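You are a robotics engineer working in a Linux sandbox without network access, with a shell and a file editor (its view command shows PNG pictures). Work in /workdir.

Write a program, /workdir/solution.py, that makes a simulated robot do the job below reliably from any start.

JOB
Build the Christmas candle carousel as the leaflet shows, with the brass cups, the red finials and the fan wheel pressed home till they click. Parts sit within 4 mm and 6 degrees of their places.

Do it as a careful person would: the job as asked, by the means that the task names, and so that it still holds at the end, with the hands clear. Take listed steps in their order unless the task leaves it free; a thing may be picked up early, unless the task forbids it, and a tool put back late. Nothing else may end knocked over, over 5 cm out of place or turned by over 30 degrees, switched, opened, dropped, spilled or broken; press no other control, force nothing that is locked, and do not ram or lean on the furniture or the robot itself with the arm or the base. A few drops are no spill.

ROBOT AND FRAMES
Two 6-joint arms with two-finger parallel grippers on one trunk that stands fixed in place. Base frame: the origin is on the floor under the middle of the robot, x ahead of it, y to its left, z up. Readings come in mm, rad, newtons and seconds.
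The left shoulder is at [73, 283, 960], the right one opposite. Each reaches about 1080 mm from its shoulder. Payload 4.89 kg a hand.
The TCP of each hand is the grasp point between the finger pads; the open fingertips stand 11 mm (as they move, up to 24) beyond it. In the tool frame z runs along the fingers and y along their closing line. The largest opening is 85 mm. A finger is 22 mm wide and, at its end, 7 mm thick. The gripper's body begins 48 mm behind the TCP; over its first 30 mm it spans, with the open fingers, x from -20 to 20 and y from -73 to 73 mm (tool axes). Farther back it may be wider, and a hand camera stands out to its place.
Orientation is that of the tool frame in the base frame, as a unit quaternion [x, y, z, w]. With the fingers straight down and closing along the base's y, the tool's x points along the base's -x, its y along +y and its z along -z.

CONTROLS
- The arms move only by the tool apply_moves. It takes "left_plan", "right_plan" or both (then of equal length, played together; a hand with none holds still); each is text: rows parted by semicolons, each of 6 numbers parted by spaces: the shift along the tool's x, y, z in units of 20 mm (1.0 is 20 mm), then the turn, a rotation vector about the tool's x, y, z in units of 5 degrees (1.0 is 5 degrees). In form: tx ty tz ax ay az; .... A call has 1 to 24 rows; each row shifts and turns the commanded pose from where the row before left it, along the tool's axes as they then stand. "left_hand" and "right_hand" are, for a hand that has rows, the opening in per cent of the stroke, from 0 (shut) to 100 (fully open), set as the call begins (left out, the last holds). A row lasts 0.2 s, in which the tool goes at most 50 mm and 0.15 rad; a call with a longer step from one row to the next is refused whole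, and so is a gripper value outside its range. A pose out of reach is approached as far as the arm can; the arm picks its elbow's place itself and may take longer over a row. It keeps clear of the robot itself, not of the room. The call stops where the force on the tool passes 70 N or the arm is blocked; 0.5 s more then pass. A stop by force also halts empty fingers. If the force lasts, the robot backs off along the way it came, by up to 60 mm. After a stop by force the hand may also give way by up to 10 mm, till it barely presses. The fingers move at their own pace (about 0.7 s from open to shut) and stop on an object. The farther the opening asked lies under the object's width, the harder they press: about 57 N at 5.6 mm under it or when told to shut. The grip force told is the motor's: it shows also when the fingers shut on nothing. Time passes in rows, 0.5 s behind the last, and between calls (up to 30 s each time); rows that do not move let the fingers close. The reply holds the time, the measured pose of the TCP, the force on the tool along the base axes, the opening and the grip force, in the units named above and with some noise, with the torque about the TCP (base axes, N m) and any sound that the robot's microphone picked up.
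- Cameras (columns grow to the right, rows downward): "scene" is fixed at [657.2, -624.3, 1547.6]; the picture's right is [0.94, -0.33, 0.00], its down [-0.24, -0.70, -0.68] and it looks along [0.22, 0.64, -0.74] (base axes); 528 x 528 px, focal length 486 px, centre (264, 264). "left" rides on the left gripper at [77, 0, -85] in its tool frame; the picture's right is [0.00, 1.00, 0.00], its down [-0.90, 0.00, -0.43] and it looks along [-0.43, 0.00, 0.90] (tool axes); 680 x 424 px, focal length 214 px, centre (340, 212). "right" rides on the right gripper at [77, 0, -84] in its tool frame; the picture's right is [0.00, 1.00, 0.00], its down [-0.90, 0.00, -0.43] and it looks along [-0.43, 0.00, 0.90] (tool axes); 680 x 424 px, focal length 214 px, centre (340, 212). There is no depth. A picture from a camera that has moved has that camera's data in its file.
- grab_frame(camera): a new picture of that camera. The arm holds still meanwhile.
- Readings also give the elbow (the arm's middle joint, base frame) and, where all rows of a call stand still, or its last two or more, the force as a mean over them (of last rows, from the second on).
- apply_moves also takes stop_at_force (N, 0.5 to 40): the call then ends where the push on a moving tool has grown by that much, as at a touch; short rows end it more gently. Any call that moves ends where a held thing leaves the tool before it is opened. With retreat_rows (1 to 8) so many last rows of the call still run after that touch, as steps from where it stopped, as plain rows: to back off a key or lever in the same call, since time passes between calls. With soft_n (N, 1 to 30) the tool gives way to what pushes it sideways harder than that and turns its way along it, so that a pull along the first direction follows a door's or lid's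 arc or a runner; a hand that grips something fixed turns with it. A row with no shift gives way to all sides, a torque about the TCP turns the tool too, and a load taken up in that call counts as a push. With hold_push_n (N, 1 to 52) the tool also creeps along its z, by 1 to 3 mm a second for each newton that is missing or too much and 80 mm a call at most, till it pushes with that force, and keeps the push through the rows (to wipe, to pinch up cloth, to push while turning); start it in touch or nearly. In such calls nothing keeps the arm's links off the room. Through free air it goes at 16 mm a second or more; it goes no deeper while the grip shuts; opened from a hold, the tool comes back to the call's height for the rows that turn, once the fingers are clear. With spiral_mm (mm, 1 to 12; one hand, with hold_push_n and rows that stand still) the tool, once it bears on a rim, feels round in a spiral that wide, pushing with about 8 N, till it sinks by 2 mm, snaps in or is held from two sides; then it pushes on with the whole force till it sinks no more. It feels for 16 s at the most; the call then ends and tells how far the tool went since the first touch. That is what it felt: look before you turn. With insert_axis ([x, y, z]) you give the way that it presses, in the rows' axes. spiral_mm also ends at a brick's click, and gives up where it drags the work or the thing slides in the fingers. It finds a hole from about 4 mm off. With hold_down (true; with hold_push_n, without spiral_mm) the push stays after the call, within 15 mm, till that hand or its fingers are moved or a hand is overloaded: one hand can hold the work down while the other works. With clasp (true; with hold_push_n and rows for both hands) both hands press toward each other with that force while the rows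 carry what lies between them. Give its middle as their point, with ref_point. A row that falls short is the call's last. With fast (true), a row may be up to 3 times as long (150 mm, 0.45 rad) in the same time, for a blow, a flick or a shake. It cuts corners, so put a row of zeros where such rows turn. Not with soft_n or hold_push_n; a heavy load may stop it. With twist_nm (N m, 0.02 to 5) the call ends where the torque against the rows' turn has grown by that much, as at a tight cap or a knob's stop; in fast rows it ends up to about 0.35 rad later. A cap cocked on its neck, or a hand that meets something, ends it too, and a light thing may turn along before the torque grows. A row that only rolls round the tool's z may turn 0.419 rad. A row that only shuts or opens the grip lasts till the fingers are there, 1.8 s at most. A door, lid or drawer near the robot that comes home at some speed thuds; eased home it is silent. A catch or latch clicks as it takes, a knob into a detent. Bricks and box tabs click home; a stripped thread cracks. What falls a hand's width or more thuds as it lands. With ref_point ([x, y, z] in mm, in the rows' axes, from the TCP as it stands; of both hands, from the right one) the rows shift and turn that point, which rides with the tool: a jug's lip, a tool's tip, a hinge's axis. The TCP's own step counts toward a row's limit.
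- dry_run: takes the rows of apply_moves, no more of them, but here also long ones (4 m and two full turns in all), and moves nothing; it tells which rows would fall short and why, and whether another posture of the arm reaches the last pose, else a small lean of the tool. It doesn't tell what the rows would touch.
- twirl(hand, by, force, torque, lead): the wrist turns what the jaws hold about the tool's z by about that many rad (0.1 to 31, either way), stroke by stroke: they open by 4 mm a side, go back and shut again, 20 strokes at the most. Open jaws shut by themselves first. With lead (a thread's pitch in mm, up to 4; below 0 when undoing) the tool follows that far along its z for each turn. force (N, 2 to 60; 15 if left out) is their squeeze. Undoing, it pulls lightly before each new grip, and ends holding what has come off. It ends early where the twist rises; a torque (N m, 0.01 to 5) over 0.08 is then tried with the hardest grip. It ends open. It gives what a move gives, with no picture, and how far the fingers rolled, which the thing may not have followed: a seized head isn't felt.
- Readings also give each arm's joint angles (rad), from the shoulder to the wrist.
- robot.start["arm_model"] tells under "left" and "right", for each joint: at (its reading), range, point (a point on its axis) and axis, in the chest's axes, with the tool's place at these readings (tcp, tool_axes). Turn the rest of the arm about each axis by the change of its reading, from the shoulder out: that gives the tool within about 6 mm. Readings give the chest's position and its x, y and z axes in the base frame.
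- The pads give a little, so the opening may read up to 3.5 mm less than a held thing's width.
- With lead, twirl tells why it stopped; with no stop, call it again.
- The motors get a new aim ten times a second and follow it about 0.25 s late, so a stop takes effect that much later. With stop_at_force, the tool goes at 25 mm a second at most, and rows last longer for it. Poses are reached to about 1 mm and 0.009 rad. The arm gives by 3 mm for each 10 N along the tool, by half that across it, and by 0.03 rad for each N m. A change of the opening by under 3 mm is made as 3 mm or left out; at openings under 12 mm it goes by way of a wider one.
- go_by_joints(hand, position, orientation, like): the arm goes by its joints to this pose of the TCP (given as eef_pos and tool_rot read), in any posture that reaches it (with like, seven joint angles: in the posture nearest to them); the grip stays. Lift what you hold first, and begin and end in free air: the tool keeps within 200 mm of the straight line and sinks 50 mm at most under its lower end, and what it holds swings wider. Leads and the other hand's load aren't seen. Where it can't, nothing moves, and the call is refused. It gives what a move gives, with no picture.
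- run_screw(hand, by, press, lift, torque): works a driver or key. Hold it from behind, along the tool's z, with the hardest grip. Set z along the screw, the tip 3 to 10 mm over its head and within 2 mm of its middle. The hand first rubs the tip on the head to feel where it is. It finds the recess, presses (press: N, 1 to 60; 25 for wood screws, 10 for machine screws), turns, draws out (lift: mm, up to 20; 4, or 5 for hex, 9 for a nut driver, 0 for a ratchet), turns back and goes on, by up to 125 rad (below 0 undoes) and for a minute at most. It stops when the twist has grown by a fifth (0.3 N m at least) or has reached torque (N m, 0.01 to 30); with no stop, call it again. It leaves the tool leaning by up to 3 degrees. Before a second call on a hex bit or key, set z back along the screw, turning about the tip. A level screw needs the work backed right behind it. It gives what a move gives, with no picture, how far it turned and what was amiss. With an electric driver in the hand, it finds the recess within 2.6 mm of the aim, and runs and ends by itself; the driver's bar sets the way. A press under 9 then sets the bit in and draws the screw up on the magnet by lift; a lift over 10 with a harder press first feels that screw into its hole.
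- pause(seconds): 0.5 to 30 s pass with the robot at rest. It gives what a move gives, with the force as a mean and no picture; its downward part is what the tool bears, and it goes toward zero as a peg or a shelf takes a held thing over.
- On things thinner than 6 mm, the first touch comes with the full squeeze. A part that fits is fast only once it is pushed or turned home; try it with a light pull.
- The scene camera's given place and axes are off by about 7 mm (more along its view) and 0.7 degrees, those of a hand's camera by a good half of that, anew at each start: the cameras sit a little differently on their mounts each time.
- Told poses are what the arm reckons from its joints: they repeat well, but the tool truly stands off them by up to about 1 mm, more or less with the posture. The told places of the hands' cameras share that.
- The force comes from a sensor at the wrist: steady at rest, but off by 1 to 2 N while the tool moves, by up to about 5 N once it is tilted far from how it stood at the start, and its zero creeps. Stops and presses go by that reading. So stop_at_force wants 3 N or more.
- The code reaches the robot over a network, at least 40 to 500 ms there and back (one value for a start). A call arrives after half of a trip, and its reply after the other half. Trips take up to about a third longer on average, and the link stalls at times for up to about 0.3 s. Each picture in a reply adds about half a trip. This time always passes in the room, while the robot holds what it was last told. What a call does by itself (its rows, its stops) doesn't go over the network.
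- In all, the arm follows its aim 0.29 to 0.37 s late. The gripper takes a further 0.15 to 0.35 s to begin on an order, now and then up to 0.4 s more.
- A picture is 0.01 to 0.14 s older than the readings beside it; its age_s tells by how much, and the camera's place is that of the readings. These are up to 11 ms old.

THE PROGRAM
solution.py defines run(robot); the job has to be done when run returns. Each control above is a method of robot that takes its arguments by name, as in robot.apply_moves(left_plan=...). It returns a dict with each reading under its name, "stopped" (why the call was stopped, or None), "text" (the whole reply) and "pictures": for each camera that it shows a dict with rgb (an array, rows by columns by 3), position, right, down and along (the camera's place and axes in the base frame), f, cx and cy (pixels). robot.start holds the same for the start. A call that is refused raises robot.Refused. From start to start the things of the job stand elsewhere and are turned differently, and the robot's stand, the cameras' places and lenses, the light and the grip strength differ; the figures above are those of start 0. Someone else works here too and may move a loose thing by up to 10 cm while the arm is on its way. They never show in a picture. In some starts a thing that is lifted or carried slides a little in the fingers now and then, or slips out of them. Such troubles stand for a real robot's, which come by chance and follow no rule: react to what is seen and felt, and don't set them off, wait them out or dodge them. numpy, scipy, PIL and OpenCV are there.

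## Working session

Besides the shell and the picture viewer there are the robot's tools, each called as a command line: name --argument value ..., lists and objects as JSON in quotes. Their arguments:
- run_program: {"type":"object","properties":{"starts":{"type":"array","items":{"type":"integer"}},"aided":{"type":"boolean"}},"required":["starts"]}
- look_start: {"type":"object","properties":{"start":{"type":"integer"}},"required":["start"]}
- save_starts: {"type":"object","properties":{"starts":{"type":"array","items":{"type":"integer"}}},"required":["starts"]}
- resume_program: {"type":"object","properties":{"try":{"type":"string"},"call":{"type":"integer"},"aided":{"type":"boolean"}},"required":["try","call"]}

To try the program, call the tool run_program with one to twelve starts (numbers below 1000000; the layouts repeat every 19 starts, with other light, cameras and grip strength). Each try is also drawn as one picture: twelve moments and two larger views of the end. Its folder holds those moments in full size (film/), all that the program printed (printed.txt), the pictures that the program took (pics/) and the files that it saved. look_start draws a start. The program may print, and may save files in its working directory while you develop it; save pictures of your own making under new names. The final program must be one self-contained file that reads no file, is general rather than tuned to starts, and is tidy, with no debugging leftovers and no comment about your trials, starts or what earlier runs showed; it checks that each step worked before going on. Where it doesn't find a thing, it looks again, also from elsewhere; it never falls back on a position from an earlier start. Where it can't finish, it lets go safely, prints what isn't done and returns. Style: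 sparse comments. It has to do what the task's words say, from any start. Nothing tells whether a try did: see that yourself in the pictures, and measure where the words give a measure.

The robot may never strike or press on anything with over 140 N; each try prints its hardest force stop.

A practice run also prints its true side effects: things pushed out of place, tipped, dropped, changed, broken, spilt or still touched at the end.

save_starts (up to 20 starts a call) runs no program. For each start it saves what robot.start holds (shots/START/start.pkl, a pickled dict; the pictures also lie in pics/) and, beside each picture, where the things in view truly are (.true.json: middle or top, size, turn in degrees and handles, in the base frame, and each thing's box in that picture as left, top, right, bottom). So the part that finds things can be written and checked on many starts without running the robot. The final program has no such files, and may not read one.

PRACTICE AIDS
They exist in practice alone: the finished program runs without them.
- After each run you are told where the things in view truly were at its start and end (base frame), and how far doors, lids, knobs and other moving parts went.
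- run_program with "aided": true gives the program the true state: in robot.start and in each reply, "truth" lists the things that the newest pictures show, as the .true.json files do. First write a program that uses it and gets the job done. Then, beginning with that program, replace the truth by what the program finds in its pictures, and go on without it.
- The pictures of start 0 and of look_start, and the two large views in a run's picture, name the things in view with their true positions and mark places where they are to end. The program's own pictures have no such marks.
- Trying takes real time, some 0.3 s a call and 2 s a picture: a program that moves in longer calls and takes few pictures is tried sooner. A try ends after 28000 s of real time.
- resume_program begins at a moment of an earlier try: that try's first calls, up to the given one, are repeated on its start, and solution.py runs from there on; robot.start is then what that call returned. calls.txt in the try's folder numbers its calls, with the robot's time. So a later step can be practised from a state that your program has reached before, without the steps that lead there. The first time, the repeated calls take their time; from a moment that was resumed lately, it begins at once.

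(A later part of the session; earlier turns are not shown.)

```bash
cd /workdir/dev; ls -la . src; cat src/a_head.py src/b_shapes.py
```

```text
.:
total 27168
drwxr-xr-x 3 agent agent     4096 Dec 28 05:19 .
drwxr-xr-x 7 agent agent     4096 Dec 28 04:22 ..
-rw-r--r-- 1 agent agent  4357727 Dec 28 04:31 ba.pkl
-rw-r--r-- 1 agent agent     3047 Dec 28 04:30 ba.py
-rw-r--r-- 1 agent agent      477 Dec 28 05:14 data.py
-rw-r--r-- 1 agent agent     1179 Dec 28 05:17 dv.py
-rw-r--r-- 1 agent agent     2222 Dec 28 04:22 e1.py
-rw-r--r-- 1 agent agent     1494 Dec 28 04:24 e2.py
-rw-r--r-- 1 agent agent     1082 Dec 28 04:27 e3.py
-rw-r--r-- 1 agent agent     2088 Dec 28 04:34 e4.py
-rw-r--r-- 1 agent agent     3356 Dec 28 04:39 e5.py
-rw-r--r-- 1 agent agent     4664 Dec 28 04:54 e6.py
-rw-r--r-- 1 agent agent     4891 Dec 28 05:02 e7.py
-rw-r--r-- 1 agent agent     4129 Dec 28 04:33 grip.pkl
-rw-r--r-- 1 agent agent     3715 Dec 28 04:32 gripfit.py
-rw-r--r-- 1 agent agent     2108 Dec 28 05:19 o0.txt
-rw-r--r-- 1 agent agent     1915 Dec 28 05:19 o1.txt
-rw-r--r-- 1 agent agent     2092 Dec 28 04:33 p0_head.py
drwxr-xr-x 2 agent agent     4096 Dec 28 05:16 src
-rw-r--r-- 1 agent agent     2460 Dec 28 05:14 stats.py
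-rw-r--r-- 1 agent agent     1724 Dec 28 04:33 t1.py
-rw-r--r-- 1 agent agent      409 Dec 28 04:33 t2.py
-rw-r--r-- 1 agent agent      164 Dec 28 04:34 t3.py
-rw-r--r-- 1 agent agent     1601 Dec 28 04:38 t4.py
-rw-r--r-- 1 agent agent      889 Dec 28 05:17 t5.py
-rw-r--r-- 1 agent agent      692 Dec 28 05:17 t6.py
-rw-r--r-- 1 agent agent     1613 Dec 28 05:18 t7.py
-rw-r--r-- 1 agent agent 18143832 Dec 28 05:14 tones.pkl
-rw-r--r-- 1 agent agent      166 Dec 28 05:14 tv.py
-rw-r--r-- 1 agent agent      748 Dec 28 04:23 view.py
-rw-r--r-- 1 agent agent     3596 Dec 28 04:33 vis0.py
-rw-r--r-- 1 agent agent  2725322 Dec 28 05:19 worlds0.pkl
-rw-r--r-- 1 agent agent  2452597 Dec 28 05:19 worlds1.pkl
-rw-r--r-- 1 agent agent     2176 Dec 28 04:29 xlib.py

src:
total 40
drwxr-xr-x 2 agent agent  4096 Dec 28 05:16 .
drwxr-xr-x 3 agent agent  4096 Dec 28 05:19 ..
-rw-r--r-- 1 agent agent  2561 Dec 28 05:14 a_head.py
-rw-r--r-- 1 agent agent  6947 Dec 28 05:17 b_shapes.py
-rw-r--r-- 1 agent agent 19078 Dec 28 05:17 c_vision.py
"""Builds the candle carousel in the leaflet's order. Lengths are in mm, angles in rad."""
import itertools
import math

import cv2
import numpy as np
from scipy import ndimage
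from scipy.optimize import least_squares
from scipy.spatial import ConvexHull
from scipy.spatial.transform import Rotation

HANDS = ("left", "right")
AHEAD, LEFT, UP = np.eye(3)
DEG = math.pi / 180
TABLE = 740.0


class Trouble(Exception):
    """A step did not work out."""


# ---------------------------------------------------------------- geometry

def norm(v):
    return float(np.linalg.norm(v))


def unit(v):
    return np.asarray(v, float) / max(norm(v), 1e-9)


def turn(rotvec):
    return cv2.Rodrigues(np.asarray(rotvec, float))[0]


def rotvec(R):
    return Rotation.from_matrix(R).as_rotvec()


def spin(angle):
    return turn(UP * angle)


def level(angle):
    return np.array([math.cos(angle), math.sin(angle), 0.0])


def bearing(v):
    return math.atan2(v[1], v[0])


def wrap(angle, period=2 * math.pi):
    return (angle + period / 2) % period - period / 2


def between(a, b):
    return math.acos(np.clip(unit(a) @ unit(b), -1, 1))


def apart(a, b):
    """Distance seen from above."""
    return math.hypot(a[0] - b[0], a[1] - b[1])


def swing(a, b):
    """The least rotation that takes direction a to direction b."""
    axis = np.cross(a, b)
    if norm(axis) < 1e-9:
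        axis = np.cross(a, [0.3, 0.5, 0.8])
    return turn(unit(axis) * between(a, b))


class Pose:
    def __init__(self, p, R=None):
        self.p = np.array(p, float)
        self.R = np.eye(3) if R is None else np.array(R, float)

    def __mul__(self, other):
        return Pose(self.p + self.R @ other.p, self.R @ other.R)

    def inv(self):
        return Pose(-self.p @ self.R, self.R.T)

    def out(self, points):
        return np.asarray(points, float) @ self.R.T + self.p

    def into(self, points):
        return (np.asarray(points, float) - self.p) @ self.R

    def moved(self, shift):
        return Pose(self.p + shift, self.R)

    def turned(self, R, about):
        return Pose(about + R @ (self.p - about), R @ self.R)

    def toward(self, other, share):
        return Pose(self.p + share * (other.p - self.p), self.R @ turn(share * rotvec(self.R.T @ other.R)))

    def angle_to(self, other):
        return norm(rotvec(self.R.T @ other.R))

    @property
    def axis(self):
        return self.R[:, 2]

    @property
    def tilt(self):
        return between(self.axis, UP)

    @property
    def yaw(self):
        return bearing(self.R[:, 0])


# ---------------------------------------------------------------- shapes: lists of (colour, corners of a convex piece)

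def circle(radius, count):
    angles = np.arange(count) * 2 * math.pi / count
    return np.c_[np.cos(angles), np.sin(angles)] * radius * 2 / (1 + math.cos(math.pi / count))


def slab(outline, *heights):
    return np.array([[x, y, z] for z in heights for x, y in outline], float)


def box(xs, ys, zs):
    return np.array(list(itertools.product(xs, ys, zs)), float)


def lathe(tone, *profile):
    count = 20 if max(r for _, r in profile) < 20 else 72
    return tone, np.vstack([slab(circle(r, count), z) for z, r in profile])


def hole(at, radius):
    return "black", slab(circle(radius, 20), 0) + at


def placed(pieces, pose):
    return [(tone, pose.out(corners)) for tone, corners in pieces]


def skin(hulls, gap):
    """Points on the faces of convex bodies, about gap apart."""
    points = []
    for corners in hulls:
        for a, b, c in corners[ConvexHull(corners, qhull_options="QJ").simplices]:
            n = int(max(norm(b - a), norm(c - a), norm(c - b)) / gap * 1.4) + 1
            i, j = np.triu_indices(n + 1)
            points.append(a + np.outer(i, b - a) / n + np.outer(j - i, c - a) / n)
    points = np.vstack(list(hulls) + points)
    return points[np.unique(np.round(points / gap), axis=0, return_index=True)[1]]


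class Kind:
    """A sort of part. Its frame has the origin at its foot and z along its upright axis.

    holds: (lowest z, highest z, width, z that the pads stay above) of the stretches to grip.
    rests: the tilts in degrees at which it may come to rest. period: the turn about z that
    leaves it looking the same, 0 if round. flat: it is gripped across its y only.
    """

    def __init__(self, name, tone, middle, pieces, holds=(), rests=(0,), period=0, flat=False):
        self.name, self.tone, self.middle, self.pieces = name, tone, np.array([0, 0, middle], float), pieces
        self.holds, self.rests, self.period, self.flat = holds, rests, period * DEG, flat
        solid = [corners for tone, corners in pieces if tone != "black"]
        self.corners = np.vstack(solid)
        self.radius = np.hypot(*self.corners[:, :2].T).max()
        self.height = self.corners[:, 2].max()
        self.skin = skin(solid, 2.0)
        self.sparse = skin(solid, 6.0)

    def resting(self, at, R, floor):
        """The pose with the middle over a point and the lowest corner on a floor."""
        p = np.array([at[0], at[1], 0]) - R @ self.middle
        p[2] = floor - (self.corners @ R[2]).min()
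        return Pose(p, R)


PILLAR_HOLES = [level(a * DEG) * 80 for a in (0, 180)]
CUP_HOLES = [level(a * DEG) * 84 for a in (55, 125, 235, 305)]
TREE_HOLES = [level(a * DEG) * 35 for a in (90, 210, 330)]
BLADE = np.array([[r, s * w, 12 + 0.53 * s * w + dz] for r, w in ((14, 4), (77, 18), (87, 13), (91, 4))
                  for s in (-1, 1) for dz in (-1, 1)])
STAR_ARM = np.array([[x, y, z] for x, z in ((0, 21), (5.3, 7.3), (0, -3), (-5.3, 7.3)) for y in (-3, 3)])
BAR_OUTLINE = np.vstack([circle(13, 24) + [x, 0] for x in (-82, 82)])

BASE = Kind("base", "dark", 14, [lathe("dark", (0, 105), (20, 105)), hole(20 * UP, 4.6)]
            + [hole(p + 20 * UP, 6.6) for p in PILLAR_HOLES] + [hole(p + 20 * UP, 4.6) for p in CUP_HOLES],
            period=180)
TURNTABLE = Kind("turntable", "white", 25, [
    lathe("brass", (0, 3.7), (12, 3.7)), lathe("brass", (12, 15.5), (16, 15.5)), lathe("white", (16, 52), (30, 52)),
    lathe("wood", (30, 6.5), (100, 6.5)), lathe("brass", (100, 4), (182, 4))]
    + [hole(p + 30 * UP, 4.6) for p in TREE_HOLES],
    holds=[(103, 182, 8, 103), (38, 100, 13, 36)], rests=(0, 18, 108), period=120)
TREE = Kind("tree", "green", 29, [
    lathe("wood", (0, 4), (8, 4)), lathe("dark", (8, 7.7), (15, 7.7)), lathe("green", (15, 13.5), (25, 13.5), (30, 9.5)),
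    lathe("green", (30, 10.5), (39, 10.5), (45, 6.5)), lathe("green", (45, 7.5), (51, 7.5), (65, 0.5))],
    holds=[(15, 25, 26.6, 9)], rests=(0, 101, 52))
CUP = Kind("cup", "brass", 18, [
    lathe("brass", (0, 3.8), (10, 3.8)), lathe("brass", (10, 15), (12, 15)), lathe("brass", (12, 10.4), (29, 10.4)),
    hole(29 * UP, 7.4)],
    holds=[(12, 29, 20.8, 13)], rests=(0, 48, 105, 180))
PILLAR = Kind("pillar", "wood", 68, [
    lathe("wood", (0, 5.7), (13, 5.7)), lathe("wood", (13, 12), (22, 12), (26, 8)),
    lathe("wood", (26, 8), (31, 10), (35, 9)), lathe("wood", (35, 9), (103, 9)),
    lathe("wood", (103, 9), (108, 10), (113, 8)), lathe("wood", (113, 8), (116, 10.7), (123, 10.7)),
    lathe("wood", (123, 3.8), (149, 3.8))],
    holds=[(114, 125, 21.5, 40), (60, 100, 18, 36)], rests=(0, 91))
BAR = Kind("cross bar", "dark", 8, [("dark", slab(BAR_OUTLINE, 0, 14))] + [hole([x, 0, 14], 4.6) for x in (-80, 0, 80)],
           holds=[(0, 14, 26, -9)], period=180, flat=True)
FINIAL = Kind("finial", "red", 11, [
    lathe("red", (0, 10), (14, 10), (18, 5.5)), lathe("red", (16, 5), (21, 7), (25, 5.5), (27, 2.5))],
    holds=[(0, 14, 20, -9)], rests=(0, 90))
CANDLE = Kind("candle", "red", 34, [lathe("red", (0, 7), (60, 7), (68, 1.5))], holds=[(20, 60, 14, 5)], rests=(0, 90))
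FAN = Kind("fan wheel", "red", 20, [lathe("red", (0, 16), (36, 16)), hole(36 * UP, 3.6)]
           + [("wood", BLADE @ spin(k * 45 * DEG).T) for k in range(8)],
           holds=[(10, 36, 32, 21)], rests=(0, 180), period=45)
STAR = Kind("star", "brass", 32, [lathe("brass", (0, 2.8), (10, 2.8)), lathe("brass", (10, 7.5), (22, 7.5), (30, 3))]
            + [("brass", STAR_ARM @ turn(LEFT * k * 72 * DEG).T + 38.7 * UP) for k in range(5)],
            holds=[(31, 56, 6, 31)], rests=(0, 97), period=180, flat=True)
STOCK = {BASE: 1, TURNTABLE: 1, TREE: 3, CUP: 4, PILLAR: 2, BAR: 1, FINIAL: 2, CANDLE: 4, FAN: 1, STAR: 1}


def fingertip(opening):
    """How far the fingertips stand beyond the TCP."""
    return 24.3 - 57.15 + math.sqrt(57.15 ** 2 - (opening / 2 - 5.5) ** 2)


def gripper(opening):
    """Convex hulls in the tool frame: those of the fingers, and those of the rest of the hand."""
    s, tip = opening / 2, fingertip(opening)
    fingers = [box((-11, 11), (s, s + 7.3), (tip - 38, tip)), box((-7.5, 7.5), (s + 7, s + 13.5), (tip - 40, tip - 6))]
    links = [(s, tip - 38), (s + 27, tip - 39), (s + 33, tip - 47), (62 + 0.13 * opening, -62 - 0.35 * opening),
             (38, -92), (6, -78)]
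    linkage = np.array([[x, y, z] for y, z in links for x in (-18, 18)])
    palm = np.vstack([box((-14, 14), (-22, 22), [-48]), box((-20, 20), (-42, 42), (-75, -103))])
    lens = np.array([[x, y, z] for x, z in ((62, -96), (88, -83), (100, -107), (73, -119), (36, -126), (36, -112))
                     for y in (-14, 14)], float)
    body = lathe("", (-101, 38), (-165, 38), (-170, 43), (-240, 43))[1]
    rest = [linkage, linkage * [1, -1, 1], palm, lens, box((-56, -32), (-17, 17), (-122, -84)), body]
    return fingers + [f * [1, -1, 1] for f in fingers], rest
```

```bash
cd /workdir/dev; cat src/c_vision.py
```

```text
# ---------------------------------------------------------------- pictures

# Straight edges of the open gripper in the tool frame; the background lies left of each.
GRIPPER_EDGES = np.array([
    [9.91, -48.04, 9.05, 9.9, -42.94, 9.04], [7.46, -42.64, 11.17, -4.06, -42.56, 11.17],
    [-10.93, -42.61, 5.23, -10.93, -42.6, -23.09], [16.54, -31.38, -46.44, 16.55, -25.14, -53.75],
    [16.91, -33.25, -62.47, 16.91, -39.59, -55.02], [11.81, -71.34, -60.19, 11.81, -73.56, -42.7],
    [-11.99, -61.97, -40.69, -11.99, -60.66, -50.69], [6.86, -66.62, -32.82, 6.85, -62.51, -31.33],
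    [9.72, -14.56, -47.92, 9.72, -9.07, -47.93], [9.73, -6.8, -48.23, 9.73, -1.6, -49.63],
    [6.83, -55.93, -21.21, 6.83, -55.85, -4.4]]).reshape(-1, 2, 3)
MOUNT = Pose([77, 0, -84], turn(-25.5 * DEG * LEFT) @ spin(90 * DEG))


def sample(image, uv):
    uv = np.float32(uv).reshape(len(uv), -1, 2)
    return cv2.remap(image, uv[..., 0], uv[..., 1], cv2.INTER_LINEAR, borderMode=cv2.BORDER_REPLICATE)


def ramp(x, low, high):
    return np.clip((x - low) / (high - low), 0, 1)


def peak(rows, where):
    """The fractional index of each row's greatest value, which is looked for in where."""
    k, i = np.arange(len(rows)), where[:, 1:-1].argmax(1) + 1
    a, b, c = rows[k, i - 1], rows[k, i], rows[k, i + 1]
    return i + np.clip((a - c) / np.minimum(2 * (a - 2 * b + c), -1e-9), -1, 1), b


class Camera:
    """A hand's camera. Its true seat on the hand is worked out from how it sees the open fingers."""

    def __init__(self, picture):
        self.f, self.centre = picture["f"], np.array([picture["cx"], picture["cy"]]) - 0.5
        self.size = np.array(picture["rgb"].shape[1::-1])
        self.seat, self.table_colour = MOUNT, None

    def pixels(self, points):
        return points[..., :2] / np.maximum(points[..., 2:], 8) * self.f + self.centre

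    def calibrate(self, images):
        grey = np.median([cv2.cvtColor(image, cv2.COLOR_RGB2GRAY) for image in images], 0).astype(np.float32)
        along = np.repeat(GRIPPER_EDGES[:, 1] - GRIPPER_EDGES[:, 0], 9, 0)
        points = np.linspace(GRIPPER_EDGES[:, 0], GRIPPER_EDGES[:, 1], 9, axis=1).reshape(-1, 3)
        points, along = np.r_[points, points * [1, -1, 1]], np.r_[along, along * [-1, 1, -1]]

        def seat(x):
            return MOUNT * Pose(x[:3], turn(x[3:6] * DEG))

        def seen(x):
            uv = self.pixels(seat(x).into(points))
            t = self.pixels(seat(x).into(points + 0.01 * along)) - uv
            t /= np.linalg.norm(t, axis=1)[:, None]
            return uv, t[:, ::-1] * [1, -1], t

        def contrast(x):
            uv, n, _ = seen(x)
            return (sample(soft, uv + 3 * n) - sample(soft, uv - 3 * n)).sum()

        soft = cv2.GaussianBlur(np.log(grey + 20), (0, 0), 2)
        grid = np.arange(-10.5, 11, 1.5)
        x = max((np.r_[p, 0, 0, 0, 0] for p in itertools.product(grid, grid, 2 * grid)), key=contrast)
        for reach in (6, 4, 2, 2):
            uv, n, t = seen(x)
            steps = np.arange(-reach - 2, reach + 2.01, 0.25)
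            rows = sum(sample(grey, (uv + k * t)[:, None] + n[:, None] * steps[:, None]) for k in (-1, 0, 1))
            slope = ndimage.gaussian_filter1d(rows / 3, 3, axis=1, order=1)[:, 8:-8]
            index, strength = peak(slope, slope)
            edges = uv + n * (index / 4 - reach)[:, None]
            good = (strength > 1.5) & (uv > 3).all(1) & (uv < self.size - 4).all(1)
            x = least_squares(lambda x: np.r_[(((seen(x)[0] - edges) * n).sum(1) + x[6]) * good, 0.5 * x[3:6]], x,
                              loss="cauchy", f_scale=1.5 if reach > 4 else 0.4).x
        self.seat = seat(x)


class View:
    """A picture, the pose it was taken from, and how much each pixel looks like each material."""

    def __init__(self, rgb, camera, tool, opening):
        self.camera, self.tool, self.pose = camera, tool, tool * camera.seat
        self.rgb = rgb.astype(np.float32)
        self.blind = self.shadow([tool.out(hull) for hull in sum(gripper(opening), [])[:7]])
        self.blind[[0, -1]] = self.blind[:, [0, -1]] = 1
        logs = np.log(cv2.GaussianBlur(self.rgb, (0, 0), 0.6) + 4)
        colour = np.dstack([logs[..., 0] - logs[..., 1], logs[..., 2] - logs[..., 1], logs[..., 1]])
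        a, b, light = cv2.split(colour - self.table_colour(colour))
        yellow, warm = -b - 1.3 * a, ramp(a, 0.09, 0.16) * ramp(-b, 0.0, 0.08)
        red = ramp(a, 0.53, 0.75) * ramp(-yellow, 0.1, 0.4) * ramp(a + light, -1.6, -1.1)
        brass = ramp(yellow, 0.08, 0.35) * ramp(a, -0.02, 0.1)
        brown = ramp(a + b - 0.15 * light, 0.08, 0.18)
        self.tones = {
            "red": red, "brass": brass, "green": ramp(-a, 0.08, 0.28) * ramp(light, -2.6, -2.0),
            "wood": warm * (1 - brown) * (1 - brass), "dark": warm * brown * (1 - red) * (1 - brass),
            "white": ramp(a + b, 0.04, 0.09) * ramp(-a, -0.18, -0.13) * ramp(light, -0.6, -0.3),
            "table": ramp(-np.hypot(a, b), -0.09, -0.04) * ramp(light, -1.3, -0.9),
            "black": 1.2 * np.maximum(0.3 - light, 0)}

    def table_colour(self, colour):
        spots = np.array(list(itertools.product(range(700, 1060, 15), range(-600, 700, 15), [TABLE])))
        spots = spots[self.sees(spots)]
        known = self.camera.table_colour
        if len(spots) < 30:
            return known
        seen = sample(colour, self.project(spots))[:, 0]
        middle = np.median(seen, 0) if known is None else known
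        for _ in range(3):
            alike = seen[np.hypot(*(seen - middle)[:, :2].T) < 0.05]
            if len(alike) >= 15:
                middle = np.percentile(alike, [50, 50, 60], axis=0).diagonal()
        self.camera.table_colour = np.float32(middle)
        return self.camera.table_colour

    def project(self, points):
        return self.camera.pixels(self.pose.into(points))

    def shadow(self, hulls):
        mask = np.zeros(self.rgb.shape[:2], np.uint8)
        for hull in hulls:
            cv2.fillConvexPoly(mask, cv2.convexHull(np.int32(self.project(hull) * 16)), 1, shift=4)
        return mask

    def sees(self, points):
        return (sample(self.blind, self.project(points))[:, 0] == 0) & (self.pose.into(points)[:, 2] > 30)

    def share(self, tone, points):
        """How much the points that are in sight look like a material."""
        points = points[self.sees(points)]
        return float(sample(self.tones[tone], self.project(points)).mean()) if len(points) else math.nan

    def layer(self, image, origin, cell, shape, height):
        """The picture laid on a level grid; grid rows run along x."""
        lens = np.array([[self.camera.f, 0, self.camera.centre[0]], [0, self.camera.f, self.camera.centre[1]], [0, 0, 1]])
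        H = self.pose.R.T @ np.c_[cell * LEFT, cell * AHEAD, [*origin, height] - self.pose.p]
        laid = cv2.warpPerspective(image, lens @ H, shape[::-1], flags=cv2.INTER_LINEAR | cv2.WARP_INVERSE_MAP)
        laid[H[2, 0] * np.arange(shape[1]) + H[2, 1] * np.arange(shape[0])[:, None] + H[2, 2] < 30] = 0
        return laid

    def outlines(self, pieces, pose):
        """For each material of a shape: points on its visible outline, and the outline's normals in the picture."""
        eye = pose.into(self.pose.p)[2]
        painted, codes, found = np.zeros_like(self.blind), {}, {}
        for tone, corners in sorted(pieces, key=lambda piece: -abs(piece[1][:, 2].mean() - eye)):
            hull = pose.out(corners)
            inside = self.pose.into(hull)
            if inside[:, 2].min() < 20:
                continue
            uv = self.camera.pixels(inside)
            ring = cv2.convexHull(np.float32(uv), returnPoints=False)[:, 0]
            after = np.roll(ring, -1)
            cv2.fillConvexPoly(painted, np.int32(uv[ring] * 16), codes.setdefault(tone, len(codes) + 1), shift=4)
            sides = uv[after] - uv[ring]
            lengths = np.hypot(*sides.T) + 1e-9
            ends = np.cumsum(lengths)
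            at = np.linspace(0, ends[-1], int(min(max(ends[-1] / 2.5, 10), 150)), endpoint=False)
            k = np.searchsorted(ends, at)
            short = ((ends[k] - at) / lengths[k])[:, None]
            found.setdefault(tone, []).append(
                np.c_[hull[ring[k]] * short + hull[after[k]] * (1 - short), sides[k, ::-1] * [1, -1] / lengths[k, None]])
        for tone, rows in found.items():
            points, normals = np.hsplit(np.vstack(rows), [3])
            across = self.project(points)[:, None] + normals[:, None] * np.array([[-1], [2], [-3], [3.5]])
            inner, outer = sample(painted, np.round(across[:, :2])).T == codes[tone]
            keep = inner & ~outer & ~sample(self.blind, across).any(1)
            if keep.any():
                yield tone, points[keep], normals[keep]

    def edges(self, tone, points, normals, reach):
        """How far along each normal, in pixels, the material really ends, and how clearly."""
        uv = self.project(points)
        scale = self.camera.f / max(self.pose.into(points)[:, 2].mean(), 60)
        pixels = min(max(reach * scale, 2.5), 25)
        steps = np.arange(-int(2 * pixels) - 3, int(2 * pixels) + 4) / 2
        line = uv[:, None] + normals[:, None] * steps[:, None]
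        rows = sample(self.tones[tone], line)
        fall = np.minimum(rows[:, :-6] - rows[:, 6:], 1.5)
        if tone == "brass":
            # Glints look like other materials, so where the table begins counts for more.
            table, deeper = sample(self.tones["table"], line), line - 4 * scale * normals[:, None]
            near = np.maximum(rows, sample(self.tones[tone], deeper))
            fall = np.maximum(0.6 * fall, (table[:, 6:] - table[:, :-6]) * near[:, :-6])
        index, clarity = peak(fall, fall * (1 - 0.5 * (steps[3:-3] / pixels) ** 2))
        offsets = steps[3] + index / 2
        if reach < 3:
            steps = offsets[:, None] + np.arange(-6, 5) / 2
            rows = sample(self.rgb, uv[:, None] + normals[:, None] * steps[..., None])
            change = ((rows[:, 2:] - rows[:, :-2]) * (rows[:, -1:] - rows[:, :1])).sum(2)
            offsets += (peak(change, change)[0] - 5) / 2
        return offsets, ramp(clarity, 0.15, 0.45)


def fit(pieces, pose, views, slack, reaches=(5, 3, 2, 2), axes=np.eye(3), pivot=None, focus=None):
    """Moves a shape till its outline lies on the edges in the views. Gives the pose and a score of 0 to 1.

    slack: how far it is likely to be off along the axes (mm) and about them (degrees).
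    """
    prior, stiffness = pose, 1 / (np.maximum(slack, 1e-3) * np.repeat([1, DEG], 3)) ** 2
    pivot = np.mean([corners.mean(0) for _, corners in pieces], 0) if pivot is None else pivot
    score = 0.0
    for reach in reaches:
        centre, rows = pose.out(pivot), []
        for number, view in enumerate(views):
            for tone, points, normals in view.outlines(pieces, pose):
                offsets, clarity = view.edges(tone, points, normals, reach)
                inside = view.pose.into(points)
                scale = view.camera.f / inside[:, 2:]
                pull = np.c_[normals, -(normals * inside[:, :2] / inside[:, 2:]).sum(1)] * scale @ view.pose.R.T
                near = 1.0 if focus is None else 0.04 + np.exp(-((points - focus) ** 2).sum(1) / 2 / 25 ** 2)
                rows.append(np.c_[pull @ axes, np.cross(points - centre, pull) @ axes, offsets, clarity,
                                  clarity * near, scale, np.full(len(points), number)])
        if not rows:
            return pose, 0.0
        rows = np.vstack(rows)
        J, (offsets, clarity, weights, scale, numbers) = rows[:, :6], rows[:, 6:].T
        numbers = numbers.astype(int)
        weights = weights * np.minimum(1, 60 / (np.bincount(numbers, weights) + 1e-6))[numbers]
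        gone = np.r_[(centre - prior.out(pivot)) @ axes, rotvec(pose.R @ prior.R.T) @ axes]
        step = np.zeros(6)
        for spread in np.array([1, 0.5, 0.25, 0.25])[:, None] * reach * scale + 0.3:
            w = weights / (1 + ((offsets - J @ step) / spread) ** 2)
            step = np.linalg.solve(J.T * w @ J + np.diag(stiffness), J.T @ (w * offsets) - stiffness * gone)
        pose = pose.turned(turn(axes @ step[3:]), centre).moved(axes @ step[:3])
        hits = clarity * np.exp(-((offsets - J @ step) / (0.7 + 0.5 * scale)) ** 2 / 2)
        shares = np.sort(np.bincount(numbers, hits) / (np.bincount(numbers) + 6))
        score = float(shares[len(shares) // 3:].mean())
    return pose, score


def best_turn(kind, pieces, pose, views):
    """The pose turned about its own axis till holes, blades and the like are where they are seen."""
    marks = [(tone, corners.mean(0)) for tone, corners in pieces if apart(corners.mean(0), (0, 0)) > 20]
    angles = np.arange(0, kind.period, 1.5 * DEG)
    turns, likeness = pose.R @ np.array([spin(a) for a in angles]), np.zeros(len(angles))
    for tone, mark in marks:
        points = turns @ mark + pose.p
        for view in views:
            shown = view.sees(points)
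            if shown.any():
                seen = np.minimum(sample(view.tones[tone], view.project(points))[:, 0], 2.5)
                likeness += shown * (seen - np.median(seen[shown]))
    return Pose(pose.p, turns[ndimage.gaussian_filter1d(likeness, 1, mode="wrap").argmax()])


def best_views(views, point, count):
    shown = [view for view in views if view.sees(point + 12 * np.r_[np.eye(3), -np.eye(3)]).sum() > 3]
    return sorted(shown, key=lambda view: norm(view.pose.p - point))[:count]


class Survey:
    """What several views agree on: where each material is, and from that where the parts are."""
    ORIGIN, CELL, SHAPE = np.array([500.0, -800.0]), 3.0, (240, 560)

    def __init__(self, views):
        self.views, self.layers = views, {}

    def layer(self, tone, height):
        height = 5 * round(height / 5)
        if (tone, height) not in self.layers:
            total = np.zeros(self.SHAPE + (3,), np.float32)
            for view in self.views:
                image = np.dstack([view.tones[tone], view.tones["table"], np.ones_like(view.tones[tone])])
                laid = view.layer(image * (1 - view.blind[..., None]), self.ORIGIN, self.CELL, self.SHAPE, height)
                x, y = (np.indices(self.SHAPE) * self.CELL).T.T + (self.ORIGIN - view.pose.p[:2])[:, None, None]
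                total += laid * (1 / (1 + (x * x + y * y) / 350 ** 2) ** 2)[..., None]
            against = 0 if tone == "table" else total[..., 1]
            self.layers[tone, height] = np.maximum(total[..., 0] - against, 0) / (total[..., 2] + 0.03)
        return self.layers[tone, height]

    def points(self, cells, height=TABLE):
        return np.c_[self.ORIGIN + self.CELL * np.reshape(cells, (-1, 2)), np.full(np.size(cells) // 2, height)]

    def table(self):
        """The cells that are seen to be bare table, and all cells of the table."""
        bare = cv2.morphologyEx(np.uint8(self.layer("table", TABLE) > 0.55), cv2.MORPH_OPEN, np.ones((3, 3)))
        labels = ndimage.label(cv2.morphologyEx(bare, cv2.MORPH_CLOSE, np.ones((9, 9))))[0]
        bare &= labels == np.bincount(labels[bare > 0]).argmax()
        whole = cv2.fillConvexPoly(np.zeros_like(bare), cv2.convexHull(cv2.findNonZero(bare)), 1)
        return bare > 0, whole > 0

    def racks(self, area):
        wood = cv2.morphologyEx(np.uint8(self.layer("wood", TABLE + 20) > 0.5) & area, cv2.MORPH_CLOSE, np.ones((3, 3)))
        wood = np.uint8(ndimage.binary_fill_holes(wood))
        labels, count = ndimage.label(cv2.morphologyEx(wood, cv2.MORPH_OPEN, disc(7)))
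        outlines = []
        for label in range(1, count + 1):
            middle, sides, angle = cv2.minAreaRect(np.float32(np.argwhere(labels == label)))
            outlines.append(self.points(cv2.boxPoints((middle, (sides[0] + 1, sides[1] + 1), angle)))[:, :2])
        return outlines

    def guesses(self, kind, area):
        """For each spot that looks like a cross-section of the kind, the likeliest poses."""
        tries = []
        for tilt, floor in itertools.product(kind.rests, (TABLE, TABLE + 20) if kind.radius < 50 else (TABLE,)):
            headings = range(0, 360, 30) if tilt % 180 else range(0, 180, 15) if kind.flat else [0]
            for heading in headings:
                pose = kind.resting((0, 0), spin(heading * DEG) @ turn(AHEAD * tilt * DEG), floor)
                height = pose.out(kind.middle)[2] + (10 if kind is CANDLE and not tilt else 0)
                section = pose.out(kind.skin)
                section = section[(abs(section[:, 2] - height) < 6) & (kind is not FAN or np.hypot(*section[:, :2].T) < 17)]
                cells = np.int32(np.round(section[:, ::-1][:, 1:] / self.CELL))
                size = abs(cells).max() + 4
                shape = cv2.fillConvexPoly(np.zeros((2 * size + 1,) * 2, np.float32), cv2.convexHull(cells + size), 1)
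                rim = cv2.dilate(shape, disc(3)) - cv2.dilate(shape, disc(1))
                match = cv2.filter2D(self.layer(kind.tone, height) * area, -1, shape / shape.sum() - rim / rim.sum())
                tries.append((pose, match))
        best = np.max([match for _, match in tries], 0)
        size = int(max(kind.radius * (kind is not FAN), 15) / self.CELL)
        cells = np.argwhere((best == ndimage.maximum_filter(best, 2 * size + 1)) & (best > 0.2))
        for cell in sorted(cells, key=lambda cell: -best[tuple(cell)])[:STOCK[kind] + (2 if kind.radius > 50 else 5)]:
            low, poses = np.maximum(cell - size, 0), []
            for pose, match in tries:
                window = match[low[0]:cell[0] + size + 1, low[1]:cell[1] + size + 1]
                at = low + np.unravel_index(window.argmax(), window.shape)
                poses.append((window.max(), pose.moved(self.points(at, 0)[0])))
            poses.sort(key=lambda entry: -entry[0])
            tilts = [round(pose.tilt, 2) for _, pose in poses]
            yield [pose for k, (match, pose) in enumerate(poses) if match > 0.12 and tilts[:k].count(tilts[k]) < 8]

    def find(self, kind, area):
        """Gives (score, pose) for everything that may be a part of this kind."""
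        found = []
        for poses in self.guesses(kind, area):
            views = best_views(self.views, poses[0].out(kind.middle), 6)
            if kind.period and not kind.flat:
                poses = [best_turn(kind, kind.pieces, pose, views) for pose in poses]
            rough = [fit(kind.pieces, pose, views[:4], (8, 8, 6, 6, 6, 10), (9, 5)) for pose in poses]
            fine = []
            for pose, score in sorted(rough, key=lambda entry: -entry[1])[:3]:
                if kind.period and not kind.flat:
                    pose = best_turn(kind, kind.pieces, pose, views)
                if score > 0.15:
                    fine.append(fit(kind.pieces, pose, views, (8, 8, 8, 12, 12, 12), (6, 4, 2, 2))[::-1])
            found += sorted(fine, key=lambda entry: -entry[0])[:1]
        return found


def disc(radius):
    return cv2.getStructuringElement(cv2.MORPH_ELLIPSE, (2 * radius + 1,) * 2)
```

```bash
cd /workdir/dev; cat dv.py data.py view.py t7.py xlib.py
```

```text
import time,sys,pickle,os,glob
for f in sorted(glob.glob('/workdir/dev/src/[a-e]_*.py')): exec(compile(open(f).read(),f,'exec'))
from data import *; from view import *
np.set_printoptions(precision=1,suppress=True,linewidth=170)
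KINDS={k.name:k for k in STOCK}
def told(p):
    u,_,vt=np.linalg.svd(np.c_[p['right'],p['down'],p['along']]); return Pose(p['position'],u@vt)
def views_of(L,sel=lambda e:True):
    V=[]
    for h in HANDS:
        E=[e for e in L if e['cam']==h]
        cam=Camera(E[0]['pic']); cam.calibrate([e['pic']['rgb'] for e in E if e['last'][h+'_width']>84])
        off=np.median([(told(e['pic'])*MOUNT.inv()).p-e['last'][h+'_eef_pos'] for e in E],0)
        for e in E:
            if sel(e): v=View(e['pic']['rgb'],cam,(told(e['pic'])*MOUNT.inv()).moved(-off),e['last'][h+'_width']); v.e=e; V.append(v)
    return V
def draw(view,things,z=1,col=(255,0,255)):
    im=cv2.resize(np.uint8(view.rgb),None,fx=z,fy=z,interpolation=cv2.INTER_CUBIC)
    for pieces,pose in things:
        for tone,P,n in view.outlines(pieces,pose):
            for u in view.project(P): cv2.circle(im,tuple(np.int32(np.round((u+.5)*z-.5))),0 if z<3 else 1,col,-1)
    return im
import pickle,glob,os,numpy as np
def survey_sets(): return sorted([os.path.basename(p) for p in glob.glob('/workdir/runs/00[45]_start*')],key=lambda s:int(s.split('start')[1]))
NAMES={'carousel base':'base','fir tree':'tree','candle cup':'cup'}
def truths(L):
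    out=[]
    for e in L:
        for t in e['rd'].get('truth',[]):
            if not any(o['name']==t['name'] and np.linalg.norm(np.subtract(o['centre'],t['centre']))<3 for o in out): out.append(t)
    return out
import pickle,sys,numpy as np,cv2
def load(run): return pickle.load(open(f'/workdir/runs/{run}/log.pkl','rb'))
def sheet(ims,cols,out):
    h=max(i.shape[0] for i in ims); w=max(i.shape[1] for i in ims)
    rows=(len(ims)+cols-1)//cols
    W=np.zeros((rows*h,cols*w,3),np.uint8)
    for k,i in enumerate(ims): W[k//cols*h:k//cols*h+i.shape[0],k%cols*w:k%cols*w+i.shape[1]]=i
    cv2.imwrite('/workdir/pics/'+out,W[...,::-1])
def crop(im,c,w,h,z):
    M=np.array([[z,0,(w/2-c[0])*z],[0,z,(h/2-c[1])*z]],float)
    return cv2.warpAffine(im,M,(int(w*z),int(h*z)),flags=cv2.INTER_CUBIC)
def lab(im,t):
    im=np.ascontiguousarray(im).copy(); cv2.putText(im,str(t),(4,16),0,0.55,(0,0,0),3); cv2.putText(im,str(t),(4,16),0,0.55,(255,255,0),1); return im
from dv import *
from scipy.spatial import cKDTree
out={}
for run in survey_sets()[int(sys.argv[1])::2]:
    L=load(run); V=views_of(L,lambda e:e['tag'] in('v0','v1','v2','v3','v6','v8')); T=truths(L)
    S=Survey(V); bare,area=S.table(); C=[(s,k,p) for k in STOCK for s,p in S.find(k,area)]; acc=[]; rej=[]
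    for s,k,p in sorted(C,key=lambda c:-c[0]):
        P=p.out(k.sparse)
        if s<.3 or any((t.query(P,distance_upper_bound=5)[0]<5).mean()>.35 for _,_,_,t in acc): continue
        if sum(a[1] is k for a in acc)>=STOCK[k]: rej.append('%s %.2f %s'%(k.name[:4],s,np.round(p.p))); continue
        acc.append((s,k,p,cKDTree(p.out(k.skin))))
    msg=[]
    for k in STOCK:
        A=[a for a in acc if a[1] is k]
        if len(A)<STOCK[k]: msg.append('MISSING '+k.name)
        for s,_,p,_ in A:
            c=p.out([0,0,k.height/2]); O=[o for o in T if NAMES.get(o['name'],o['name'])==k.name]; o=[o for o in O if apart(o['centre'],c)<15]
            bad=(len(O)==STOCK[k] and not o) or (o and (norm(c-o[0]['centre'])>3.5 or abs(p.tilt/DEG-o[0]['tilt'])>6)) or s<.5 or (not o and p.tilt>.12)
            if bad: msg.append('%s %.2f %s t%.0f %s'%(k.name[:4],s,np.round(c),p.tilt/DEG,(np.round(c-o[0]['centre']),o[0]['tilt']) if o else ''))
    out[run]=dict(parts=[(k.name,p.p,p.R) for s,k,p,_ in acc],bare=bare,area=area,racks=S.racks(area))
    fan=[a[2].p for a in acc if a[1] is FAN]
    print(int(run[-2:])%19,'fan',np.round(fan[0][:2]) if fan else None,'edge',S.points(np.argwhere(area))[:,0].min(),'|',' ; '.join(msg),'| rej',rej,flush=True)
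pickle.dump(out,open('worlds%s.pkl'%sys.argv[1],'wb'))
import numpy as np, pickle, time, math
from scipy.spatial.transform import Rotation as Rot
np.set_printoptions(precision=2,suppress=True,linewidth=170)
DOWN=np.diag([-1.,1,-1])
def rv(v): return Rot.from_rotvec(v).as_matrix()
def tool(head=0,tilt=0,roll=0):
    return rv([0,0,np.radians(head)])@rv([0,-np.radians(tilt),0])@DOWN@rv([0,0,np.radians(roll)])
CAMP=np.array([77,0,-84.])
class X:
    def __init__(s,robot):
        s.r=robot; s.last=robot.start; s.log=[]
        s.cmd={h:s.meas(h) for h in('left','right')}
    def meas(s,h): return np.array(s.last[h+'_eef_pos'],float),Rot.from_quat(s.last[h+'_tool_rot']).as_matrix()
    def rows(s,h,p,R,step=40,n=None):
        p0,R0=s.cmd[h]; w=Rot.from_matrix(R0.T@R).as_rotvec()
        n=n or max(1,int(np.ceil(max(np.linalg.norm(p-p0)/step,np.linalg.norm(w)/0.14))))
        out=[]
        for i in range(n):
            Ri=R0@rv(w*i/n)
            out.append(np.r_[Ri.T@(p-p0)/n/20,np.degrees(w)/n/5])
        return out
    def go(s,h,p,R=None,step=40,grip=None,still=0,quiet=False,**kw):
        p=np.array(p,float); R=s.cmd[h][1] if R is None else R
        rows=s.rows(h,p,R,step)+[np.zeros(6)]*still
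        for i in range(0,len(rows),24):
            a={h+'_plan':'; '.join(' '.join('%.5f'%v for v in r) for r in rows[i:i+24])}
            if grip is not None: a[h+'_hand']=grip
            t=time.time()
            s.last=s.r.apply_moves(**a,**kw)
            if s.last['stopped']: break
        s.cmd[h]=(p,R)
        m=s.meas(h)
        if not quiet: print('go',h,p,'err',m[0]-p,np.degrees(Rot.from_matrix(m[1]@R.T).as_rotvec()),'F',s.last[h+'_contact_force'],'w',s.last[h+'_width'],s.last[h+'_finger_force'],s.last['stopped'],'t',s.last['t'],list(s.last.get('pictures',{})),'%.1fs'%(time.time()-t))
        if s.last['stopped']: s.cmd[h]=m
        return s.last
    def shot(s,c,tag=''):
        t=time.time()
        r=s.r.grab_frame(camera=c); p=r['pictures'][c]
        s.log.append(dict(tag=tag,cam=c,pic=p,rd={k:v for k,v in r.items() if k not in('pictures',)},last={k:v for k,v in s.last.items() if k!='pictures'}))
        pass
        return p
    def save(s): pickle.dump(s.log,open('log.pkl','wb'))
```

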